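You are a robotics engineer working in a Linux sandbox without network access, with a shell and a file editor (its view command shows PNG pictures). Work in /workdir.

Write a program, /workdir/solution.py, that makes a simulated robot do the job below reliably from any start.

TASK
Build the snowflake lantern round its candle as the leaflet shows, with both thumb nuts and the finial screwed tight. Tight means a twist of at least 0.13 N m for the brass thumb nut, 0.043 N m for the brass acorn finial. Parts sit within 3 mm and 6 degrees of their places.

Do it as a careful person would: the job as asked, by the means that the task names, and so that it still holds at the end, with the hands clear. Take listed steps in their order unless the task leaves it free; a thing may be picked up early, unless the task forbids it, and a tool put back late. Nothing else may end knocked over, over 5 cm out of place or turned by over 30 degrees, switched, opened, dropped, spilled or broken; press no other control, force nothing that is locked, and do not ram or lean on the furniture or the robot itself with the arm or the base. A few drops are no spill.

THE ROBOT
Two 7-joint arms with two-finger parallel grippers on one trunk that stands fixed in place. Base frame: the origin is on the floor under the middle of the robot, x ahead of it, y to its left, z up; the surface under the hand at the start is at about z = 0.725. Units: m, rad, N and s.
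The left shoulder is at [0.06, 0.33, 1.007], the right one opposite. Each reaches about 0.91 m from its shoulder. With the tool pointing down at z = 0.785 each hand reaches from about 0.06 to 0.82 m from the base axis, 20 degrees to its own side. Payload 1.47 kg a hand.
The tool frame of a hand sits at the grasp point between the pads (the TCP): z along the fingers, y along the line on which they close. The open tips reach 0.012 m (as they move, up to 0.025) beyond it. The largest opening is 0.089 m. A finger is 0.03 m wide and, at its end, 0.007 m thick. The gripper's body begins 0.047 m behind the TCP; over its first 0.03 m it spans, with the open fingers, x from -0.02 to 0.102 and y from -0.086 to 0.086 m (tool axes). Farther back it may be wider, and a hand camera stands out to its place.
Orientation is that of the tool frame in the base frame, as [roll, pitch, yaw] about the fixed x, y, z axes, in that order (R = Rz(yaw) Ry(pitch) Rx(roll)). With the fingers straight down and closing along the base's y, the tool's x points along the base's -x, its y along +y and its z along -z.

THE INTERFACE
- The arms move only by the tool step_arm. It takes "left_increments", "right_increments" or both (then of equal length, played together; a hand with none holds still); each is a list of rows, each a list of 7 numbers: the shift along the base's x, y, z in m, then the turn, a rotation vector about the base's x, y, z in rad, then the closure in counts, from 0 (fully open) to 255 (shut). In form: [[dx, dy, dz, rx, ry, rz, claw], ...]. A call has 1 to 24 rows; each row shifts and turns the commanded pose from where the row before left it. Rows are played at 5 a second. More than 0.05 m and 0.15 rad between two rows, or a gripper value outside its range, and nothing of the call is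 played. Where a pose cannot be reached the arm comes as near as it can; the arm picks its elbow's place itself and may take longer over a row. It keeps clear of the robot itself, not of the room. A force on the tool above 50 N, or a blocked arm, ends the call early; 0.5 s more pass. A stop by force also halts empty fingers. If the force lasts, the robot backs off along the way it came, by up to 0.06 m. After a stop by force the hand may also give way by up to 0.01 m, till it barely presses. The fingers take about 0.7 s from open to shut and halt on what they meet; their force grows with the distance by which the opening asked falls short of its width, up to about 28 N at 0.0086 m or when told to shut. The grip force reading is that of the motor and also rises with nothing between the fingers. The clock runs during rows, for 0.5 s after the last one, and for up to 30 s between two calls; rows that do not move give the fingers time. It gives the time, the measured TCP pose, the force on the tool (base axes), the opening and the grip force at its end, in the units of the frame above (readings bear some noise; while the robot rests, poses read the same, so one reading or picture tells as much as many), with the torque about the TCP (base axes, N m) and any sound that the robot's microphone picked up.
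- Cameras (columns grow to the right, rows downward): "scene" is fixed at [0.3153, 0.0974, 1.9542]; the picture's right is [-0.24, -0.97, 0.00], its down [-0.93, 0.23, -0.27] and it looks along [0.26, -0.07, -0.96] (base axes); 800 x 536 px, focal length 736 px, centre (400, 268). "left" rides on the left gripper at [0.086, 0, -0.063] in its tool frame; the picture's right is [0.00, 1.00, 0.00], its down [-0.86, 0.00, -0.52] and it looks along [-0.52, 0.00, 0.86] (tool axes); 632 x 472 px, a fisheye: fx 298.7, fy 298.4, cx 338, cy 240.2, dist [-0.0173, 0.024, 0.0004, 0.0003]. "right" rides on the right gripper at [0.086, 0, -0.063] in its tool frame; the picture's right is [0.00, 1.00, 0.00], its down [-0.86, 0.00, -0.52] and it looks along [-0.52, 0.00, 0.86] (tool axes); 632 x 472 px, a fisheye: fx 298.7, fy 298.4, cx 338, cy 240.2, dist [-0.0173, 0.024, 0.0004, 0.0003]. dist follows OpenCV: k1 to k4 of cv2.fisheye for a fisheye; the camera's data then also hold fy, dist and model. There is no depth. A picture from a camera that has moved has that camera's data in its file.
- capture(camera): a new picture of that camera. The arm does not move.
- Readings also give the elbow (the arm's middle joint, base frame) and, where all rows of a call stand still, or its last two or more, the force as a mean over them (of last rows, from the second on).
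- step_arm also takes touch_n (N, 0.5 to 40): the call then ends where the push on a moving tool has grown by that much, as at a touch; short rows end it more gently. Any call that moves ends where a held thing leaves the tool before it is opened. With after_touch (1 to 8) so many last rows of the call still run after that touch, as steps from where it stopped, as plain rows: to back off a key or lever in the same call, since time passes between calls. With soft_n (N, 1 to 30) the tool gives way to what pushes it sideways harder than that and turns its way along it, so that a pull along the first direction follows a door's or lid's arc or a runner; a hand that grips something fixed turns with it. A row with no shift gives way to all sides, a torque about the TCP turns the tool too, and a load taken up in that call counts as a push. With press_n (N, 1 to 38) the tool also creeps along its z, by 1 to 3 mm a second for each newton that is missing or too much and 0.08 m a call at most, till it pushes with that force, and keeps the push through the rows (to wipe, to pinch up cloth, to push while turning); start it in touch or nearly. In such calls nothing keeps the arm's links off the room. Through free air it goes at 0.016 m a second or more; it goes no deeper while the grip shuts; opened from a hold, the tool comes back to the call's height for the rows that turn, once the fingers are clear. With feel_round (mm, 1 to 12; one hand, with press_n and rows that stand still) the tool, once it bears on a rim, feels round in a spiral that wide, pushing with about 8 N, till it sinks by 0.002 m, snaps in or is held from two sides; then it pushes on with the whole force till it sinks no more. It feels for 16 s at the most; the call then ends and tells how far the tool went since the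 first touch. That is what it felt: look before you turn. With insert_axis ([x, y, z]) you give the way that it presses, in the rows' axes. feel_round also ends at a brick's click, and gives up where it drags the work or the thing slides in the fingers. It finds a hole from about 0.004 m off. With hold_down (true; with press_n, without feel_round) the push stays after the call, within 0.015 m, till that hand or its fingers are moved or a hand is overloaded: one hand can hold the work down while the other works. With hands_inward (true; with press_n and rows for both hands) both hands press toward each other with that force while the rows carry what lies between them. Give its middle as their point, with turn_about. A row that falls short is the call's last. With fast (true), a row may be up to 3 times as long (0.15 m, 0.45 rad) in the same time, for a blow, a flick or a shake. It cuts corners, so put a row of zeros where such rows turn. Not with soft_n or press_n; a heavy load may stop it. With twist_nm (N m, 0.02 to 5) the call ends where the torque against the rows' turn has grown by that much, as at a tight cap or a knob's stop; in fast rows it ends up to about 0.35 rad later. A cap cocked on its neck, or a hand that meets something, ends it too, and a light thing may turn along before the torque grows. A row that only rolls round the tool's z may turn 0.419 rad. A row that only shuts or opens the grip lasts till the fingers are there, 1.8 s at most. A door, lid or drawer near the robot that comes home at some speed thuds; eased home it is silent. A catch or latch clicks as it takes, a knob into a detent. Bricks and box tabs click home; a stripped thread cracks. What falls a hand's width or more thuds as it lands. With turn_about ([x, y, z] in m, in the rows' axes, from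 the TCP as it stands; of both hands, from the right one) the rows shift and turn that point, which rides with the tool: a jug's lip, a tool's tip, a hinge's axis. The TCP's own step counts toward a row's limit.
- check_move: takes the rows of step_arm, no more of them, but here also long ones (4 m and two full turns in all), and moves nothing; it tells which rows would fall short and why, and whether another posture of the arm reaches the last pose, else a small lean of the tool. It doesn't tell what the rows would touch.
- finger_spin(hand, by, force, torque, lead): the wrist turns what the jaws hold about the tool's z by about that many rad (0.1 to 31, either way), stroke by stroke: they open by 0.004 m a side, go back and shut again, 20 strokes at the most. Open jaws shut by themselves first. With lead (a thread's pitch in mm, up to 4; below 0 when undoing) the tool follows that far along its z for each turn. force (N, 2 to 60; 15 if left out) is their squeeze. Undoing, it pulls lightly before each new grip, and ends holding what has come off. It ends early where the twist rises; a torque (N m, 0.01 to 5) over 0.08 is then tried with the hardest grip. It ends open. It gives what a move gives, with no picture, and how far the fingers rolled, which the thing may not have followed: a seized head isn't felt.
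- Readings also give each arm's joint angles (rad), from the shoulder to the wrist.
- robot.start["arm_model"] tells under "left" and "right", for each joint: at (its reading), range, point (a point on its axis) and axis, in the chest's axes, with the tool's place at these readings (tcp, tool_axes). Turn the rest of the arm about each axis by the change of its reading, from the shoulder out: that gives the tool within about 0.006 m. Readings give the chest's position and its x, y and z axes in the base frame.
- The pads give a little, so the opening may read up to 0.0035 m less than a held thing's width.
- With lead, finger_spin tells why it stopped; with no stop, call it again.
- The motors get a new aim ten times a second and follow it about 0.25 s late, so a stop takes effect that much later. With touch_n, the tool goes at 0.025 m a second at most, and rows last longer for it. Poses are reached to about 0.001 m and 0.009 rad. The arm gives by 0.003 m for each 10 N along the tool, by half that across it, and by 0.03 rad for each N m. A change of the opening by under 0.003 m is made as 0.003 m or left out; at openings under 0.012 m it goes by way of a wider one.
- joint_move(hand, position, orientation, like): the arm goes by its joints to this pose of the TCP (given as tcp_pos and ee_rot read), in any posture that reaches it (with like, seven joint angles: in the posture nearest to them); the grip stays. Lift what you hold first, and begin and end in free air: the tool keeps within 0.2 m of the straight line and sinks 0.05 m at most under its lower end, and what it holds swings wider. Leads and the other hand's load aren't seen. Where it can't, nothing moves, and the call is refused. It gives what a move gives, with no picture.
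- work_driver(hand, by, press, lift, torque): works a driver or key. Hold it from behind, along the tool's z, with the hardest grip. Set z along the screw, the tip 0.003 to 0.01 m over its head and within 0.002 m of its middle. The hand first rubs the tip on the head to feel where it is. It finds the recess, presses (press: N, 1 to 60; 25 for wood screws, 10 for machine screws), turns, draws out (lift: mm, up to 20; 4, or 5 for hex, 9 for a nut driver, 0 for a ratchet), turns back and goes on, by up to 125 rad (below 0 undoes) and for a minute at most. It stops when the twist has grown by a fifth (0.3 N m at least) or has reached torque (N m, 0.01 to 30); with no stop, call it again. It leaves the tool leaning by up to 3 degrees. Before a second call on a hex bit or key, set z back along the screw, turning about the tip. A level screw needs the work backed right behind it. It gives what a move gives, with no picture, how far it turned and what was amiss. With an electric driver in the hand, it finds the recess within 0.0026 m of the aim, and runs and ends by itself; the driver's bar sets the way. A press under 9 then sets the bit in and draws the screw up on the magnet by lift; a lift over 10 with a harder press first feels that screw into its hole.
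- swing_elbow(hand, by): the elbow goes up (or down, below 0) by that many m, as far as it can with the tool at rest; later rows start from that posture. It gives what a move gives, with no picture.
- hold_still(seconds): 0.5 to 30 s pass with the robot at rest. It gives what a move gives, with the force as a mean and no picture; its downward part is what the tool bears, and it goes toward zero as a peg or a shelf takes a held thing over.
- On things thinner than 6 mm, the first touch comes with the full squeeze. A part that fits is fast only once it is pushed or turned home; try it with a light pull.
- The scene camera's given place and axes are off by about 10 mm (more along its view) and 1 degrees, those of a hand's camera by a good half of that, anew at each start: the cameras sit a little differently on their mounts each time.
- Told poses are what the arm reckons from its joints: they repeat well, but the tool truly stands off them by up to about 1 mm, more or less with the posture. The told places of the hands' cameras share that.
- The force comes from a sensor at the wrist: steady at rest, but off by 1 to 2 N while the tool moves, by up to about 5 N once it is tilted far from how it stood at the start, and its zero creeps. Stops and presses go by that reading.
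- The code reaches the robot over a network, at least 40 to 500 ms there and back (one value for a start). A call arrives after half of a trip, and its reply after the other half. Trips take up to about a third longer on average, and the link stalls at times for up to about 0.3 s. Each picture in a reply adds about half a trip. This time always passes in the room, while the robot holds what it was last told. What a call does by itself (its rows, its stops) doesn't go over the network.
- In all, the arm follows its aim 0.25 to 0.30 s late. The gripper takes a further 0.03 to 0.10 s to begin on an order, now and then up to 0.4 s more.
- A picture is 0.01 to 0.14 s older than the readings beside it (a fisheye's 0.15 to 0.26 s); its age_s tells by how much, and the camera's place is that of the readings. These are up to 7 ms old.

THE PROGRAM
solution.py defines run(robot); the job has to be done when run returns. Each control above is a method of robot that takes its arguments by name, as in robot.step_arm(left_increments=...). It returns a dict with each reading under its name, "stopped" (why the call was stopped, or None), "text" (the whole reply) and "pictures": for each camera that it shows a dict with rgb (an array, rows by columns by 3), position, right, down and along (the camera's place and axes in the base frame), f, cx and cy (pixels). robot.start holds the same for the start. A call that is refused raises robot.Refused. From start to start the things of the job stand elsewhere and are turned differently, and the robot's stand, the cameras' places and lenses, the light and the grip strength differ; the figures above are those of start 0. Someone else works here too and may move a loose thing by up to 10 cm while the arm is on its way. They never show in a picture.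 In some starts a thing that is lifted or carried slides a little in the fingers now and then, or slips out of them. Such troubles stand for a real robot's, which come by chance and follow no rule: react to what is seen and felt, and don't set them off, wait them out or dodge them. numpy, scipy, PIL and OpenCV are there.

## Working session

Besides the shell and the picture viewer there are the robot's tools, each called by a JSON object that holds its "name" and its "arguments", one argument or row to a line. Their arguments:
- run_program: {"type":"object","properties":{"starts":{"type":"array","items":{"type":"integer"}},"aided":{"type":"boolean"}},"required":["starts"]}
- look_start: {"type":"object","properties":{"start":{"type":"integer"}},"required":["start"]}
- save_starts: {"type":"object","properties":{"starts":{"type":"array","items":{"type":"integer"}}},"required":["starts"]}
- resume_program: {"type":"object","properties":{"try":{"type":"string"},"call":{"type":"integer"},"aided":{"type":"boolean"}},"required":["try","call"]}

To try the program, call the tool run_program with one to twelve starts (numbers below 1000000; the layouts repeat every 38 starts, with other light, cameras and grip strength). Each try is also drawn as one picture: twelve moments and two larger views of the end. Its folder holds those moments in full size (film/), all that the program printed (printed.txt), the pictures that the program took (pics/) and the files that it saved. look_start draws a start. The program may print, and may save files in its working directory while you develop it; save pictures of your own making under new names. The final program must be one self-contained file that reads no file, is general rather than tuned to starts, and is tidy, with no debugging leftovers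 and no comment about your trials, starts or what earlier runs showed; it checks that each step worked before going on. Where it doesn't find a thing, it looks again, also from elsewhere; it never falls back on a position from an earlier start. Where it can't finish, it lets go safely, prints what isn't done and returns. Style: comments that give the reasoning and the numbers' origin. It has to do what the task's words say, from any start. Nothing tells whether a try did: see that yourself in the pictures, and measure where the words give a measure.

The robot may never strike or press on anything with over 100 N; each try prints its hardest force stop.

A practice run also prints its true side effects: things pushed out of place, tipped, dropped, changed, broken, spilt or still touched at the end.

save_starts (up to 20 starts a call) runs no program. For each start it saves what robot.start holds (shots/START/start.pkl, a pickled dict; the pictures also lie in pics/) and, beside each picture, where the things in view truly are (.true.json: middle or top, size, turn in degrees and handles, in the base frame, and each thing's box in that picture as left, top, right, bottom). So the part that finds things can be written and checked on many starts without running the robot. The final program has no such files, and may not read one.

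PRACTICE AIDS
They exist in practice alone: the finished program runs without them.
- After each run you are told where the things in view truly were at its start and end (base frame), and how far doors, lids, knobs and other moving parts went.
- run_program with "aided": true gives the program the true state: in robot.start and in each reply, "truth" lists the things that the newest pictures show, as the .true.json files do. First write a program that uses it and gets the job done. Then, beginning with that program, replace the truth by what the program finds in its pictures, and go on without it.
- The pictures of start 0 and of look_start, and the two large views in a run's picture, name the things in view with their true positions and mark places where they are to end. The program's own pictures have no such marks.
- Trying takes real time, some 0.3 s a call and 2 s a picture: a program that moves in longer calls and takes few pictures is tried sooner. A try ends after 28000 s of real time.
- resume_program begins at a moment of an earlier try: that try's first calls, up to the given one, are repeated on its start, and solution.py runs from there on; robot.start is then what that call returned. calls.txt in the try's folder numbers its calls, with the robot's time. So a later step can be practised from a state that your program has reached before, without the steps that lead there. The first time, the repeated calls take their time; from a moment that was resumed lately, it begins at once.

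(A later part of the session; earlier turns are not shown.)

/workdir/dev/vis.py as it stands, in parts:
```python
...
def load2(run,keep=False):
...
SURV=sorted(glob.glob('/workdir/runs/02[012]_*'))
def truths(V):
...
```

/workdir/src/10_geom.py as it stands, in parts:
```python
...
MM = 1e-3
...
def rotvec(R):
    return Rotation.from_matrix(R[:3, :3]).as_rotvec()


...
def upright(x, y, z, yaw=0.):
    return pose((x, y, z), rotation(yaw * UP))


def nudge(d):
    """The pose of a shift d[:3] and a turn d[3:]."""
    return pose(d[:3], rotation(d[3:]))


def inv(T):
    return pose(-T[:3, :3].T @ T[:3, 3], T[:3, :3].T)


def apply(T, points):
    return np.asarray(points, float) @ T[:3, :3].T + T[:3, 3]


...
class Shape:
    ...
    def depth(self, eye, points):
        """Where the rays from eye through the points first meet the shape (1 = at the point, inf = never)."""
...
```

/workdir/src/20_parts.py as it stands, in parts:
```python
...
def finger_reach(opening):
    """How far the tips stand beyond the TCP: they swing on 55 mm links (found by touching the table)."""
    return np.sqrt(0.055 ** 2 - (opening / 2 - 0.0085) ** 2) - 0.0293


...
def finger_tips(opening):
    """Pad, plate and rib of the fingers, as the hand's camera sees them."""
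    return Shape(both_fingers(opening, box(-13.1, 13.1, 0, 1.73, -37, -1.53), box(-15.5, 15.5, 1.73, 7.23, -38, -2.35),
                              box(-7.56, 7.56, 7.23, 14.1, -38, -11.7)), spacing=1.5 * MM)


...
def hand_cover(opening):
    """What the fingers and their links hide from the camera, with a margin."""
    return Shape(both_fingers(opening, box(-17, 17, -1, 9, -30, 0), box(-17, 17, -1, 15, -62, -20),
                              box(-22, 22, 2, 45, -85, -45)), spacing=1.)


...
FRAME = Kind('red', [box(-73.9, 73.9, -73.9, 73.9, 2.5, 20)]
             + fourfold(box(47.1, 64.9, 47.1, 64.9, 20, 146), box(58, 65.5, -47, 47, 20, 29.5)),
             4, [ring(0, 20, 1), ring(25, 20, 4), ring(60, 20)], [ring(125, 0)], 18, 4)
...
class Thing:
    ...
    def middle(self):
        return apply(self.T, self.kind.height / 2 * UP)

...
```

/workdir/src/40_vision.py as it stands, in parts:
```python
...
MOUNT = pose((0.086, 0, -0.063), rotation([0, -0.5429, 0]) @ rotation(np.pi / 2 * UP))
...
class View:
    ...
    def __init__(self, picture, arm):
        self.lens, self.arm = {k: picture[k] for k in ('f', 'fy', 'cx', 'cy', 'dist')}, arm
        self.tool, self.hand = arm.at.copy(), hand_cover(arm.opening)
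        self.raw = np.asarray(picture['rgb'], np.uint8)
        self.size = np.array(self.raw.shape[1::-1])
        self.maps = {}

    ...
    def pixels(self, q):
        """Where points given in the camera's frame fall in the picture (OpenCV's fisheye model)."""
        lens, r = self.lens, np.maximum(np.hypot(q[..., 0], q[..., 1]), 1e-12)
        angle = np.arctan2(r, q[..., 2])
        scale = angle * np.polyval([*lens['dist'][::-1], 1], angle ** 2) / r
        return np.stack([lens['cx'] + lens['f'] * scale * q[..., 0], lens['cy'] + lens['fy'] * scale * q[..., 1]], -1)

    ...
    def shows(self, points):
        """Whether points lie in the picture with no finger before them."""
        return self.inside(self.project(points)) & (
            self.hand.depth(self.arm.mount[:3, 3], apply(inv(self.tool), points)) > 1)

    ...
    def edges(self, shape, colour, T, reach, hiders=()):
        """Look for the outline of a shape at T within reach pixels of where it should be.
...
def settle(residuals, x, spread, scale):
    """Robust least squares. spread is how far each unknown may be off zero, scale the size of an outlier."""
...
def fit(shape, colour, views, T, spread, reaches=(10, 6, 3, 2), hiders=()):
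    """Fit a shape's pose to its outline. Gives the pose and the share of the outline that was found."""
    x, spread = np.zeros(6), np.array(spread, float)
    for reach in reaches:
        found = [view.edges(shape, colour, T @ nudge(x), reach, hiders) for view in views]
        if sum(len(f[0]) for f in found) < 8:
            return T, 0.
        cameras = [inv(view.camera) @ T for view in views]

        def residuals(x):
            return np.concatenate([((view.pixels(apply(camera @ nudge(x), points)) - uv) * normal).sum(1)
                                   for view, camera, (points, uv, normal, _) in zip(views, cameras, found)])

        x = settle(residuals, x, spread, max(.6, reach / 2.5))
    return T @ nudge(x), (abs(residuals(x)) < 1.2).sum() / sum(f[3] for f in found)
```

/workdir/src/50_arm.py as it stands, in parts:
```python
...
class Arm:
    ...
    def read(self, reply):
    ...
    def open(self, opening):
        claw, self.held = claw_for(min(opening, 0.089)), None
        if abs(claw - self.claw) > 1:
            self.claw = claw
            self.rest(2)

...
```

View /workdir/view/a.jpg

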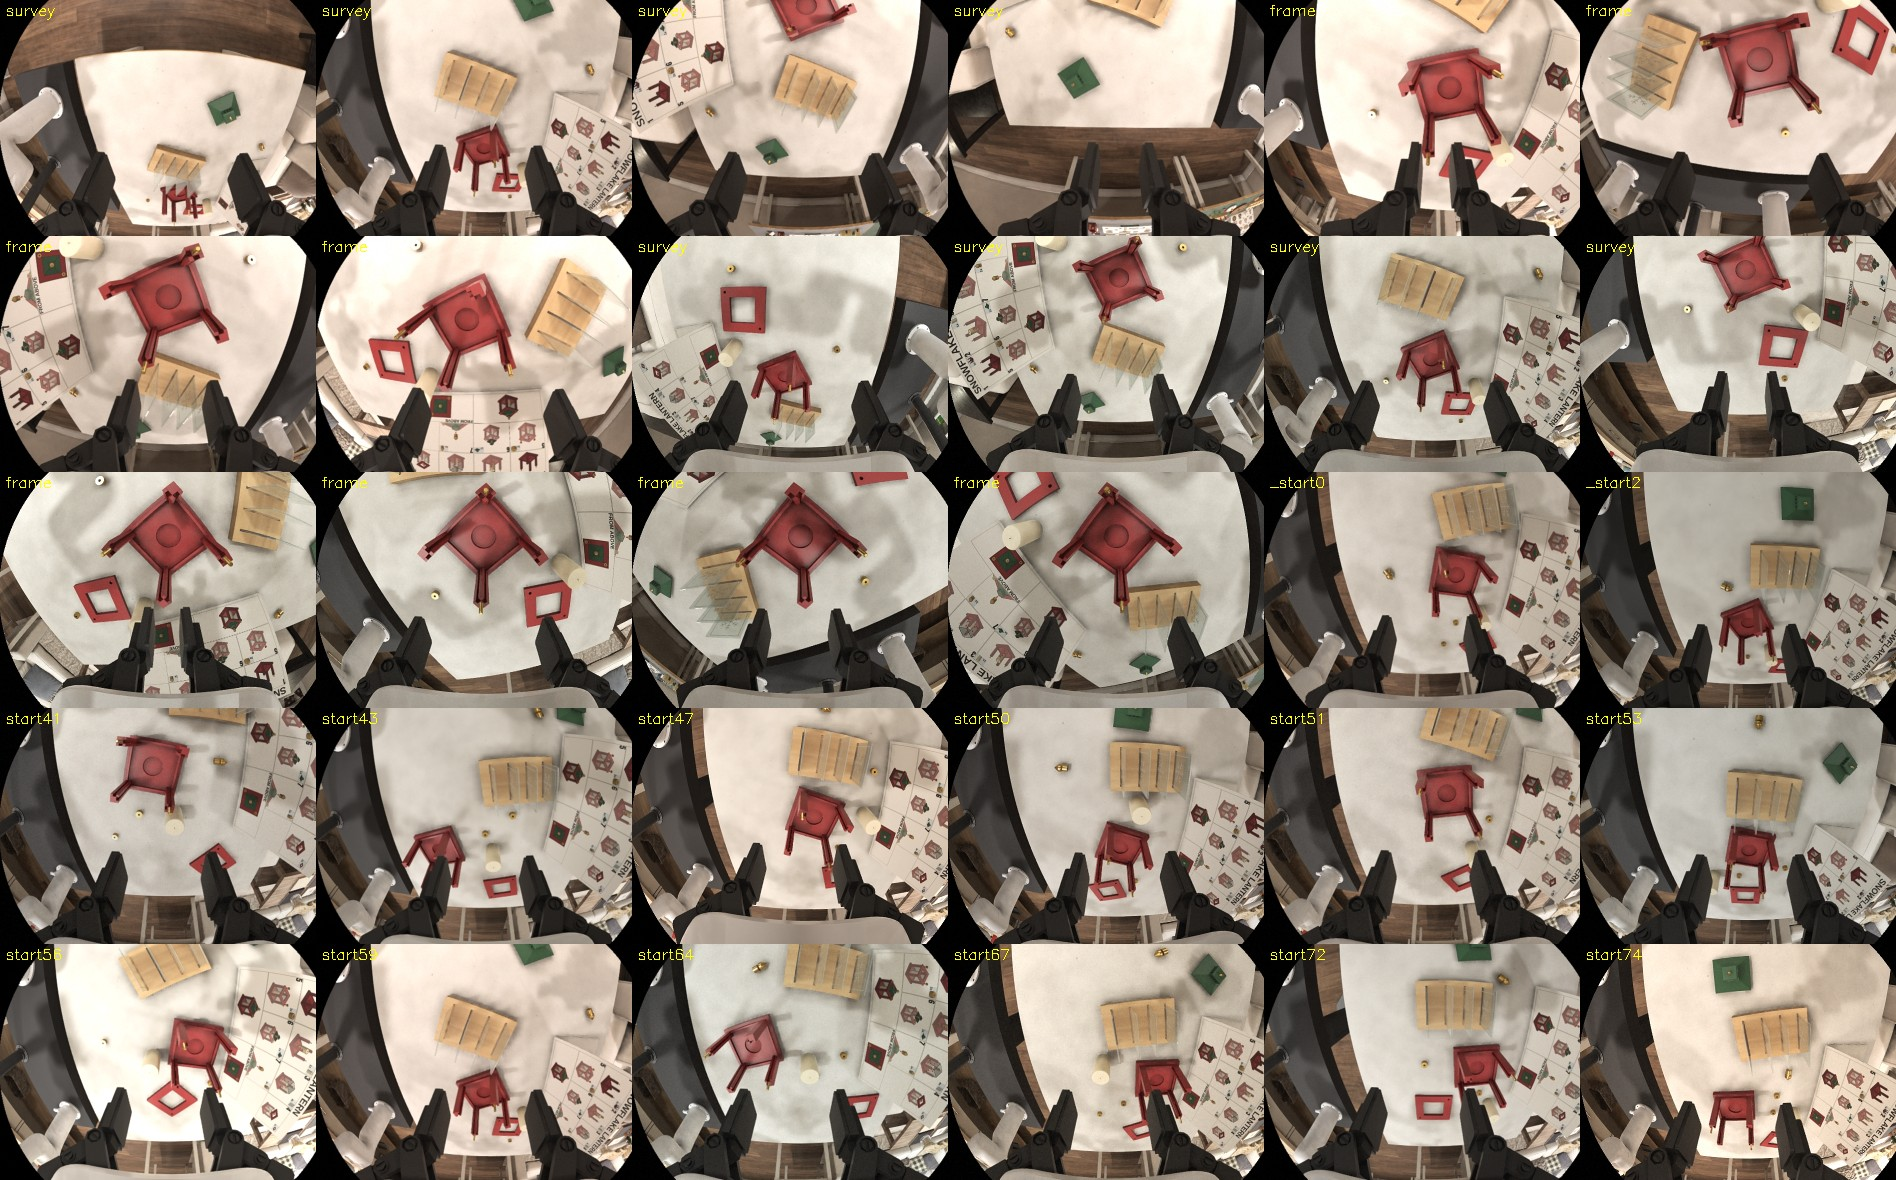

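```bash
cd /workdir; cat >> src/40_vision.py <<'E'
def white_balance(views):
    """The gains that make the table grey; it fills most of the pictures' middle."""
    rgb = np.concatenate([view.raw[60:300:4, 150:520:4].reshape(-1, 3) for view in views]).astype(float)
    pale = rgb[(rgb.min(1) > 70) & (rgb.max(1) < 245) & (rgb.max(1) < 1.35 * rgb.min(1))]
    return np.median(pale.mean(1, keepdims=True) / pale, axis=0) if len(pale) else np.ones(3)


def calibrate(arm, views, frame=None):
    """Find how the camera sits on its mount (some 5 mm and 5 mrad off) from the outline of the fingers.
    The lantern's frame, seen from several sides, pins the camera's tilt down; its pose is returned."""
    spread = np.array([6 * MM] * 3 + [.007] * 3 + [0.02, 0.02, 0, 0, 0, .1]) * np.repeat([1, frame is not None], 6)
    x = np.r_[(inv(MOUNT) @ arm.mount)[:3, 3], rotvec(inv(MOUNT) @ arm.mount), np.zeros(6)]
    for reach in (32, 20, 12, 6, 3, 2) if frame is None else (5, 3, 2, 2):
        found = []
        for view in views:
            points, uv, normal, _ = view.edges(finger_tips(view.opening), 'black', view.tool, reach)
            tip = points[:, 2] > finger_reach(view.opening) - 0.031   # farther back the links join the outline
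            found.append((view, False, points[tip], uv[tip], normal[tip]))
            if frame is not None:
                found.append((view, True, *view.edges(FRAME.shape, 'red', frame @ nudge(x[6:]), reach)[:3]))

        def residuals(x):
            seen = inv(MOUNT @ nudge(x[:6]))
            return np.concatenate([
                ((view.pixels(apply(seen @ inv(view.tool) @ frame @ nudge(x[6:]) if on_table else seen, points)) - uv)
                 * normal).sum(1) for view, on_table, points, uv, normal in found])

        x = settle(residuals, x, spread, max(.5, reach / 2.5))
        arm.mount = MOUNT @ nudge(x[:6])
    return None if frame is None else frame @ nudge(x[6:])


E
python - <<'E'
s=open('/workdir/src/40_vision.py').read()
s=s.replace("self.tool, self.hand = arm.at.copy(), hand_cover(arm.opening)","self.tool, self.opening = arm.at.copy(), round(arm.opening, 4)")
s=s.replace("self.hand.depth(","hand_cover(self.opening).depth(")
s=s.replace("frame @ nudge(x[6:]), reach)[:3]))\n","frame @ nudge(x[6:]), reach)[:3]))\n")
s=s.replace("sum(f[3] for f in found)\n\n\n\n","sum(f[3] for f in found)\n\n\n")
open('/workdir/src/40_vision.py','w').write(s)
E
cat > dev/t9.py <<'E'
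exec(open('dev/vis.py').read())
np.set_printoptions(precision=1,suppress=True,linewidth=200)
def mv(a): D=inv(MOUNT)@a.mount; return np.r_[D[:3,3],rotvec(D)]*1e3
out={}
for r in SURV:
    V,arms=load2(r); t=[t for n,t in truths(V) if n=='frame'][0]; F=upright(*t['centre'][:2],.725,np.radians(t['yaw']))
    for h,a in arms.items():
        W=[v for v in V if v.arm is a]
        if not W: continue
        t0=time.time(); calibrate(a,W[:4]); m0=mv(a); 
        one=lambda: np.array([fit(FRAME.shape,'red',[v],F,[.02,.02,0,0,0,.1])[0][:2,3] for v in W[4:]])
        e0=one(); F1=calibrate(a,W,F); e1=one(); out[r,h]=a.mount
        print(r[-7:],h[0],m0,mv(a)-m0,'F',(F1[:2,3]-F[:2,3])*1e3,'scatter',np.linalg.norm(e0-F1[:2,3],axis=1).max().round(4)*1e3,np.linalg.norm(e1-F1[:2,3],axis=1)*1e3)
pickle.dump(out,open('dev/mounts.pkl','wb'))
E
time python dev/t9.py
```

```text
_start0 l [ 3.6  1.6 -6.7  9.3  0.2 14.7] [-0.4 -1.   0.2 -9.3  2.3 -2.6] F [-1.   0.2] scatter 2.0 [0.2 0.2 0.3 0.1]
_start0 r [ -2.    5.9  -1.9   8.2 -10.6  -0.9] [ -0.5  -1.1   0.3 -10.4   3.4  -2.9] F [ 0.3 -0.1] scatter 2.2 [0.2 0.2 0.2 0.1]
_start2 l [ 0.9 -5.  -0.7  7.8 11.8  5.4] [-0.8 -0.7  0.5 -7.1  6.2 -2.4] F [ 0.3 -0.2] scatter 1.8 [0.1 0.2 0.2 0.4]
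_start2 r [ 0.2 -1.8 -1.8 12.6  0.4  2.1] [ 0.1 -0.9  0.2 -9.  -0.2  0.9] F [0.4 0. ] scatter 1.7 [0.2 0.2 0.1 0.1]
start41 l [3.1 2.4 5.4 7.5 8.8 0.4] [ -0.2  -1.    0.2 -10.6   1.5  -0.5] F [-0.7  0.6] scatter 1.8 [0.3 0.4 0.3 0.1]
start41 r [ 0.1  3.9 -5.   4.2 -5.1  1.3] [-0.  -0.8  0.3 -7.5  0.3  0.3] F [-0.3  0.1] scatter 1.7 [0.2 0.1 0.2 0.2]
start43 l [-1.3 -1.7 -4.2 12.2  9.5  1.8] [-0.4 -0.6  0.1 -5.1  2.7 -3. ] F [0.3 0.4] scatter 0.8 [0.2 0.2 0.1 0.2]
start43 r [-3.9 -0.6 -1.6 10.9  2.5  6.4] [-0.2 -0.9  0.3 -8.8  2.2  0.4] F [ 0.2 -0. ] scatter 1.9 [0.1 0.1 0.1 0.2]
start47 l [  2.2   6.7  -8.4   6.6  -8.  -14.2] [ 0.3 -0.9  0.1 -8.  -1.6  1.6] F [-0.3 -0.2] scatter 1.4 [0.2 0.4 0.4 0.3]
start47 r [ 1.5  2.1 11.8  2.7  1.1 -7. ] [ -0.3  -1.3   0.4 -14.2   2.5  -0.4] F [-0.3  0.6] scatter 1.9 [0.3 0.2 0.1 0.3]
start50 l [-6.6  1.4  1.6  6.3  3.8 11.6] [  0.4  -1.3   0.4 -12.7  -2.9   1.7] F [-0.3 -0.1] scatter 3.0 [0.3 0.1 0.2 0.7]
start50 r [ -1.5   0.1 -10.    2.4  -6.3   1.6] [  0.1  -1.5   0.5 -13.5  -0.5   2. ] F [-0.4 -0.6] scatter 3.3 [0.2 0.2 0.2 0.1]
start51 l [-0.6  2.8  5.6  2.1  6.1  1.8] [ -0.2  -1.1   0.3 -11.7   2.1  -0.4] F [ 0.  -0.2] scatter 2.4 [0.2 0.2 0.3 0.2]
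start51 r [ 4.  -1.  -5.3  7.4  5.4  7.6] [ -0.3  -1.1   0.2 -10.5   2.9   0.4] F [ 0.4 -0.1] scatter 2.1 [0.3 0.2 0.2 0.5]
start53 l [-1.   0.5  8.3  5.1  5.6  0.4] [ -0.1  -1.    0.4 -10.8   1.3  -0.3] F [-0.1 -0.4] scatter 2.3 [0.1 0.2 0.2 0.3]
start53 r [ 2.  -2.   0.9 10.7  5.5 -7.1] [ -0.7  -1.1   0.6 -11.9   5.   -2.7] F [-0.1 -0.5] scatter 3.0 [0.1 0.3 0.  0.1]
start56 l [ 3.6  1.3 -3.3  7.7 -2.5  0.8] [  0.   -1.1   0.3 -10.7  -0.3  -0.1] F [-0.2  0.9] scatter 2.4 [0.3 0.2 0.2 0.2]
start56 r [ 7.9 -0.9  2.4 10.4  9.8 -2.1] [ -0.6  -1.1   0.3 -11.4   5.1  -0.9] F [-0.6  0.5] scatter 2.7 [0.2 0.2 0.3 0.2]
start59 l [ -2.5   1.6   7.5   7.4  -0.3 -10.9] [-0.  -0.8  0.4 -9.3  0.3 -0.3] F [-0.6 -0.6] scatter 2.1 [0.  0.1 0.2 0.2]
start59 r [ 2.1  5.3 -3.9  6.1 -2.8  1.2] [ -0.2  -1.2   0.3 -12.1   1.7   0.6] F [-0.8 -0.9] scatter 2.6 [0.2 0.2 0.2 0.1]
start64 l [6.5 1.5 5.9 8.2 4.9 2.5] [-0.2 -0.8  0.2 -8.1  1.5 -0.7] F [0.1 0.4] scatter 1.5 [0.3 0.3 0.2 0.2]
start64 r [-3.2  0.9 11.1 13.3  3.7 -1. ] [ -0.2  -0.9   0.3 -10.8   1.7   0.4] F [ 0. -0.] scatter 2.6 [0.3 0.1 0.2 0.3]
start67 l [ 4.2 -0.3 -1.7  6.2  6.7  6.6] [-0.2 -0.9  0.2 -8.8  1.6 -0. ] F [-0.5 -0.1] scatter 2.0 [0.1 0.3 0.2 0.3]
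start67 r [-0.  -0.2  5.6  9.2 -1.1 -1.1] [-0.1 -0.5  0.2 -5.5  1.5  0.7] F [-0.7 -0.3] scatter 1.4 [0.  0.3 0.3 0.3]
start72 l [ 8.5  2.2  5.1  8.4 -2.9 -1. ] [ -0.1  -1.1   0.5 -11.    1.2   1.9] F [-0.   0.8] scatter 2.8 [0.3 0.1 0.2 0.1]
start74 l [ 8.1 -6.6  9.9 13.5  6.7 -3.6] [-0.4 -0.8  0.3 -8.1  3.6 -0.6] F [0.3 0.4] scatter 1.6 [0.1 0.2 0.1 0.4]
start74 r [ 0.6 -3.4  4.8  8.2 -1.3 -2. ] [ -0.3  -1.3   0.6 -13.7   2.2  -1.8] F [0.  1.3] scatter 2.5 [0.3 0.  0.1 0.2]
real	0m29.303s
user	0m28.877s
sys	0m0.193s
```

```bash
cd /workdir && wc -l src/*.py dev/*.py && cat src/10_geom.py src/20_parts.py
```

```text
  138 src/10_geom.py
  110 src/20_parts.py
  105 src/30_kin.py
  183 src/40_vision.py
  115 src/50_arm.py
   88 src/60_plan.py
   33 dev/ba1.py
   48 dev/ba2.py
   48 dev/ba3.py
   43 dev/base.py
    5 dev/build.py
    8 dev/hook.py
   21 dev/mock0.py
    9 dev/mont.py
   16 dev/mv.py
   17 dev/sh.py
   17 dev/survey.py
    6 dev/t1.py
   12 dev/t2.py
   14 dev/t3.py
    6 dev/t4.py
   23 dev/t5.py
    7 dev/t6.py
   11 dev/t7.py
    5 dev/t8.py
   14 dev/t9.py
   16 dev/top.py
   12 dev/tr.py
   78 dev/vis.py
   48 dev/vis0.py
 1256 total
from functools import lru_cache

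import cv2
import numpy as np
from scipy import ndimage
from scipy.spatial.transform import Rotation

MM = 1e-3
UP = np.array([0., 0., 1.])


# ---------------------------------------------------------------- poses (4 x 4 matrices)

def unit(v):
    return v / np.maximum(np.linalg.norm(v, axis=-1, keepdims=True), 1e-12)


def wrap(angle, period=2 * np.pi):
    return (angle + period / 2) % period - period / 2


def rotation(vector):
    return Rotation.from_rotvec(np.asarray(vector, float)).as_matrix()


def rotvec(R):
    return Rotation.from_matrix(R[:3, :3]).as_rotvec()


def pose(p=(0, 0, 0), R=None):
    T = np.eye(4)
    T[:3, 3] = p
    if R is not None:
        T[:3, :3] = R
    return T


def upright(x, y, z, yaw=0.):
    return pose((x, y, z), rotation(yaw * UP))


def nudge(d):
    """The pose of a shift d[:3] and a turn d[3:]."""
    return pose(d[:3], rotation(d[3:]))


def inv(T):
    return pose(-T[:3, :3].T @ T[:3, 3], T[:3, :3].T)


def apply(T, points):
    return np.asarray(points, float) @ T[:3, :3].T + T[:3, 3]


def shifted(T, d):
    return pose(T[:3, 3] + d, T[:3, :3])


def yaw_of(T):
    return np.arctan2(T[1, 0], T[0, 0])


def tilt_of(T):
    return np.arccos(np.clip(abs(T[2, 2]), 0, 1))


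def heading(angle):
    return np.array([np.cos(angle), np.sin(angle), 0.])


# ---------------------------------------------------------------- shapes

def box(x0, x1, y0, y1, z0, z1):
    """A convex solid is a pair of like polygons, bottom and top. Sizes are given in mm."""
    ring = [(x0, y0), (x1, y0), (x1, y1), (x0, y1)]
    return np.array([[(x, y, z) for x, y in ring] for z in (z0, z1)], float) * MM


def lathe(profile, at=(0, 0), sides=20):
    """Solids of a (radius, height) profile in mm; with four sides the radius is the half width."""
    a = (np.arange(sides) + .5) * 2 * np.pi / sides
    grow = 2 ** .5 if sides == 4 else 2 / (1 + np.cos(np.pi / sides))
    rings = [np.c_[at[0] + r * grow * np.cos(a), at[1] + r * grow * np.sin(a), np.full(sides, z)] * MM
             for r, z in profile]
    return [np.array(pair) for pair in zip(rings, rings[1:]) if pair[1][0, 2] > pair[0][0, 2]]


def fourfold(*solids):
    return [s @ rotation(k * np.pi / 2 * UP).T for k in range(4) for s in solids]


class Shape:
    """A union of convex solids, with points strewn along their edges."""

    def __init__(self, solids, spacing=3 * MM, counts=None):
        self.solids, self.planes, edges = solids, [], []
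        for low, top in solids:
            k, middle = len(low), (low.mean(0) + top.mean(0)) / 2
            faces = [(low[i], np.cross(top[(i + 1) % k] - low[i], top[i] - low[(i + 1) % k])) for i in range(k)]
            faces += [(ring[0], np.cross(ring[1] - ring[0], ring[2] - ring[1])) for ring in (low, top)]
            normals = [unit(n) * np.sign(n @ (p - middle)) for p, n in faces]
            self.planes.append(np.array([[*n, n @ p] for n, (p, _) in zip(normals, faces)]))
            for i in range(k):
                j = (i + 1) % k
                edges += [(low[i], low[j], normals[i], normals[k]), (top[i], top[j], normals[i], normals[k + 1]),
                          (low[j], top[j], normals[i], normals[j])]
        a, b, n1, n2 = map(np.array, zip(*edges))
        if counts is None:
            counts = np.maximum(1, np.round(np.linalg.norm(b - a, axis=1) / spacing)).astype(int)
        self.counts = counts
        e = np.repeat(np.arange(len(a)), counts)
        t = np.concatenate([(np.arange(n) + .5) / n for n in counts])
        self.points = a[e] + t[:, None] * (b - a)[e]
        self.along, self.n1, self.n2 = unit(b - a)[e], n1[e], n2[e]

    def depth(self, eye, points):
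        """Where the rays from eye through the points first meet the shape (1 = at the point, inf = never)."""
        rays, first = points - eye, np.full(len(points), np.inf)
        for planes in self.planes:
            speed = rays @ planes[:, :3].T
            t = (planes[:, 3] - planes[:, :3] @ eye) / np.where(abs(speed) < 1e-12, 1e-12, speed)
            enter, leave = np.where(speed < 0, t, -np.inf).max(1), np.where(speed >= 0, t, np.inf).min(1)
            first = np.where((enter < leave) & (leave > 0), np.minimum(first, enter), first)
        return first

    def outline(self, eye):
        """The points that stand against the background as seen from eye, and the way out at each."""
        rays = self.points - eye
        i = np.flatnonzero((rays * self.n1).sum(1) * (rays * self.n2).sum(1) < 0)
        out = unit(np.cross(self.along[i], rays[i]))
        out *= np.sign((out * (self.n1[i] + self.n2[i])).sum(1))[:, None]
        pixel = np.linalg.norm(rays[i], axis=1, keepdims=True) / 300
        free = np.ones(len(i), bool)
        for gap in (.5, 3.):
            free &= np.isinf(self.depth(eye, self.points[i] + gap * pixel * out))
        return i[free], out[free]


# ---------------------------------------------------------------- the hand's shape

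def finger_reach(opening):
    """How far the tips stand beyond the TCP: they swing on 55 mm links (found by touching the table)."""
    return np.sqrt(0.055 ** 2 - (opening / 2 - 0.0085) ** 2) - 0.0293


def both_fingers(opening, *solids):
    """Solids given from the inner edge of a finger's tip, placed on both fingers."""
    return [(s + [0, opening / 2, finger_reach(opening)]) * [1, side, 1] for side in (1, -1) for s in solids]


@lru_cache
def finger_tips(opening):
    """Pad, plate and rib of the fingers, as the hand's camera sees them."""
    return Shape(both_fingers(opening, box(-13.1, 13.1, 0, 1.73, -37, -1.53), box(-15.5, 15.5, 1.73, 7.23, -38, -2.35),
                              box(-7.56, 7.56, 7.23, 14.1, -38, -11.7)), spacing=1.5 * MM)


@lru_cache
def hand_cover(opening):
    """What the fingers and their links hide from the camera, with a margin."""
    return Shape(both_fingers(opening, box(-17, 17, -1, 9, -30, 0), box(-17, 17, -1, 15, -62, -20),
                              box(-22, 22, 2, 45, -85, -45)), spacing=1.)


def skin(solids, spacing=14 * MM):
    """Points all over the boxes that bound some solids."""
    points = []
    for solid in solids:
        low, high = solid.min((0, 1)), solid.max((0, 1))
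        axes = [np.linspace(a, b, 1 + int(np.ceil((b - a) / spacing))) for a, b in zip(low, high)]
        grid = np.stack(np.meshgrid(*axes), -1).reshape(-1, 3)
        points.append(grid[((grid == low) | (grid == high)).any(1)])
    return np.concatenate(points)


@lru_cache
def hand_skin(opening):
    """The whole hand, measured in pictures of the other hand: fingers, links, body, camera, stalk, cable box."""
    wide = 53 + 33 * opening / 0.089
    return skin(both_fingers(opening, box(-15.5, 15.5, 0, 7.3, -12, 0), box(-15.5, 15.5, 0, 14.5, -38, -12),
                             box(-16, 16, 0, 30, -58, -38))
                + [box(-16, 16, -wide, wide, -80, -36 - 20 * opening / 0.089), box(-25, 35, -53, 53, -120, -47),
                   box(-40, 40, -50, 50, -200, -120), box(75, 110, -16, 16, -100, -63),
                   box(35, 80, -6, 6, -125, -90), box(-57, -25, -20, 20, -120, -80)])


# ---------------------------------------------------------------- the parts
# All sizes were measured in the hands' pictures and by touch. A part's origin is the middle of its foot.

TABLE = 0.725


def ring(radius, z, n=8):
    return np.array([radius * heading(a) + z * UP for a in np.arange(n) * 2 * np.pi / n]) * MM


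class Kind:
    """turns: how often the outline repeats round z (0: it is round). core: points that lie in it however it is
    turned. halo: points that lie beside it. width: what the fingers hold, in mm."""

    def __init__(self, colour, solids, turns, core, halo, width=0, spacing=3):
        self.colour, self.shape, self.turns = colour, Shape(solids, spacing * MM), turns
        self.core, self.halo, self.width = np.vstack(core), np.vstack(halo), width * MM
        self.blocks = np.array([(s.min((0, 1)), s.max((0, 1))) for s in solids])
        self.skin, self.height = skin(solids), self.blocks[:, 1, 2].max()
        self.radius = np.linalg.norm(self.shape.points[:, :2], axis=1).max()


BASE_TOP, SEAT_FLOOR, POST_TOP, STUD_TOP = 20 * MM, 13 * MM, 146 * MM, 170 * MM
POST_AT = 56 * MM    # posts, studs, the rim's holes and the panes' slots lie this far from the middle, each way
SLOTS = np.array([-72, -24, 24, 72]) * MM    # along the holder's y
SLOT_FLOOR = 6 * MM
THREAD = 6 * MM      # a nut or the finial drops this far over its stud, and as much again is screwed

FRAME = Kind('red', [box(-73.9, 73.9, -73.9, 73.9, 2.5, 20)]
             + fourfold(box(47.1, 64.9, 47.1, 64.9, 20, 146), box(58, 65.5, -47, 47, 20, 29.5)),
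             4, [ring(0, 20, 1), ring(25, 20, 4), ring(60, 20)], [ring(125, 0)], 18, 4)
STUDS = Shape(lathe([(3, 146), (3, 170)], (56, 56), 8) + lathe([(3, 146), (3, 170)], (-56, -56), 8))
RIM = Kind('red', fourfold(box(40, 70.8, -70.8, 70.8, .4, 12)), 4, [ring(63, 11)], [ring(20, 0, 4), ring(118, 0, 4)], 31)
HOLDER = Kind('wood', [box(-65.6, 65.6, -99.5, 99.5, 3, 28)], 2, [ring(0, 28, 1), ring(55, 28)], [ring(135, 0)])
PANE = Kind('glass', [box(-51.5, 51.5, -1.5, 1.5, 0, 124)], 2, [ring(0, 60, 1)], [ring(70, 60)], 3)
CANDLE = Kind('cream', lathe([(25, 3), (25, 93)], sides=32), 0, [ring(12, z, 3) for z in (15, 50, 85)],
              [ring(45, 45)], 50)
ROOF = Kind('green', lathe([(38.8, 0), (38.8, 8.1), (46.1, 8.1), (46.1, 11.9), (18, 38), (18, 58.4), (14.4, 61.4)],
                           sides=4), 4, [ring(32, 18), ring(10, 48, 4)], [ring(85, 5)], 36, 2)
NUT = Kind('brass', lathe([(10.35, 0), (10.35, 14.2)]), 0, [ring(6, 7, 5)], [ring(24, 7)], 20.8, 1.5)
FINIAL = Kind('brass', lathe([(9.8, 0), (9.8, 13), (7.5, 13), (11.5, 19.1), (11, 26.5), (1, 38.3)]), 0,
              [ring(6, 11, 5)], [ring(30, 11)], 22.9, 1.5)
ROOF_PLUG, ROOF_STUD = 8.1 * MM, 72 * MM


class Thing:
    def __init__(self, name, kind, T):
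        self.name, self.kind, self.T = name, kind, T
        self.built = False   # whether it sits in the lantern

    @property
    def middle(self):
        return apply(self.T, self.kind.height / 2 * UP)

    def distance(self, points):
        """From each point to the boxes that bound the thing."""
        local, blocks = apply(inv(self.T), points)[:, None], self.kind.blocks
        if self.kind is FRAME:   # the posts count as high as their studs
            blocks = blocks + np.where(blocks[:, 1:, 2:] > .1, [[0, 0, 0], [0, 0, STUD_TOP - POST_TOP]], 0)
        return np.linalg.norm(np.maximum(np.maximum(blocks[:, 0] - local, local - blocks[:, 1]), 0), axis=2).min(1)
```

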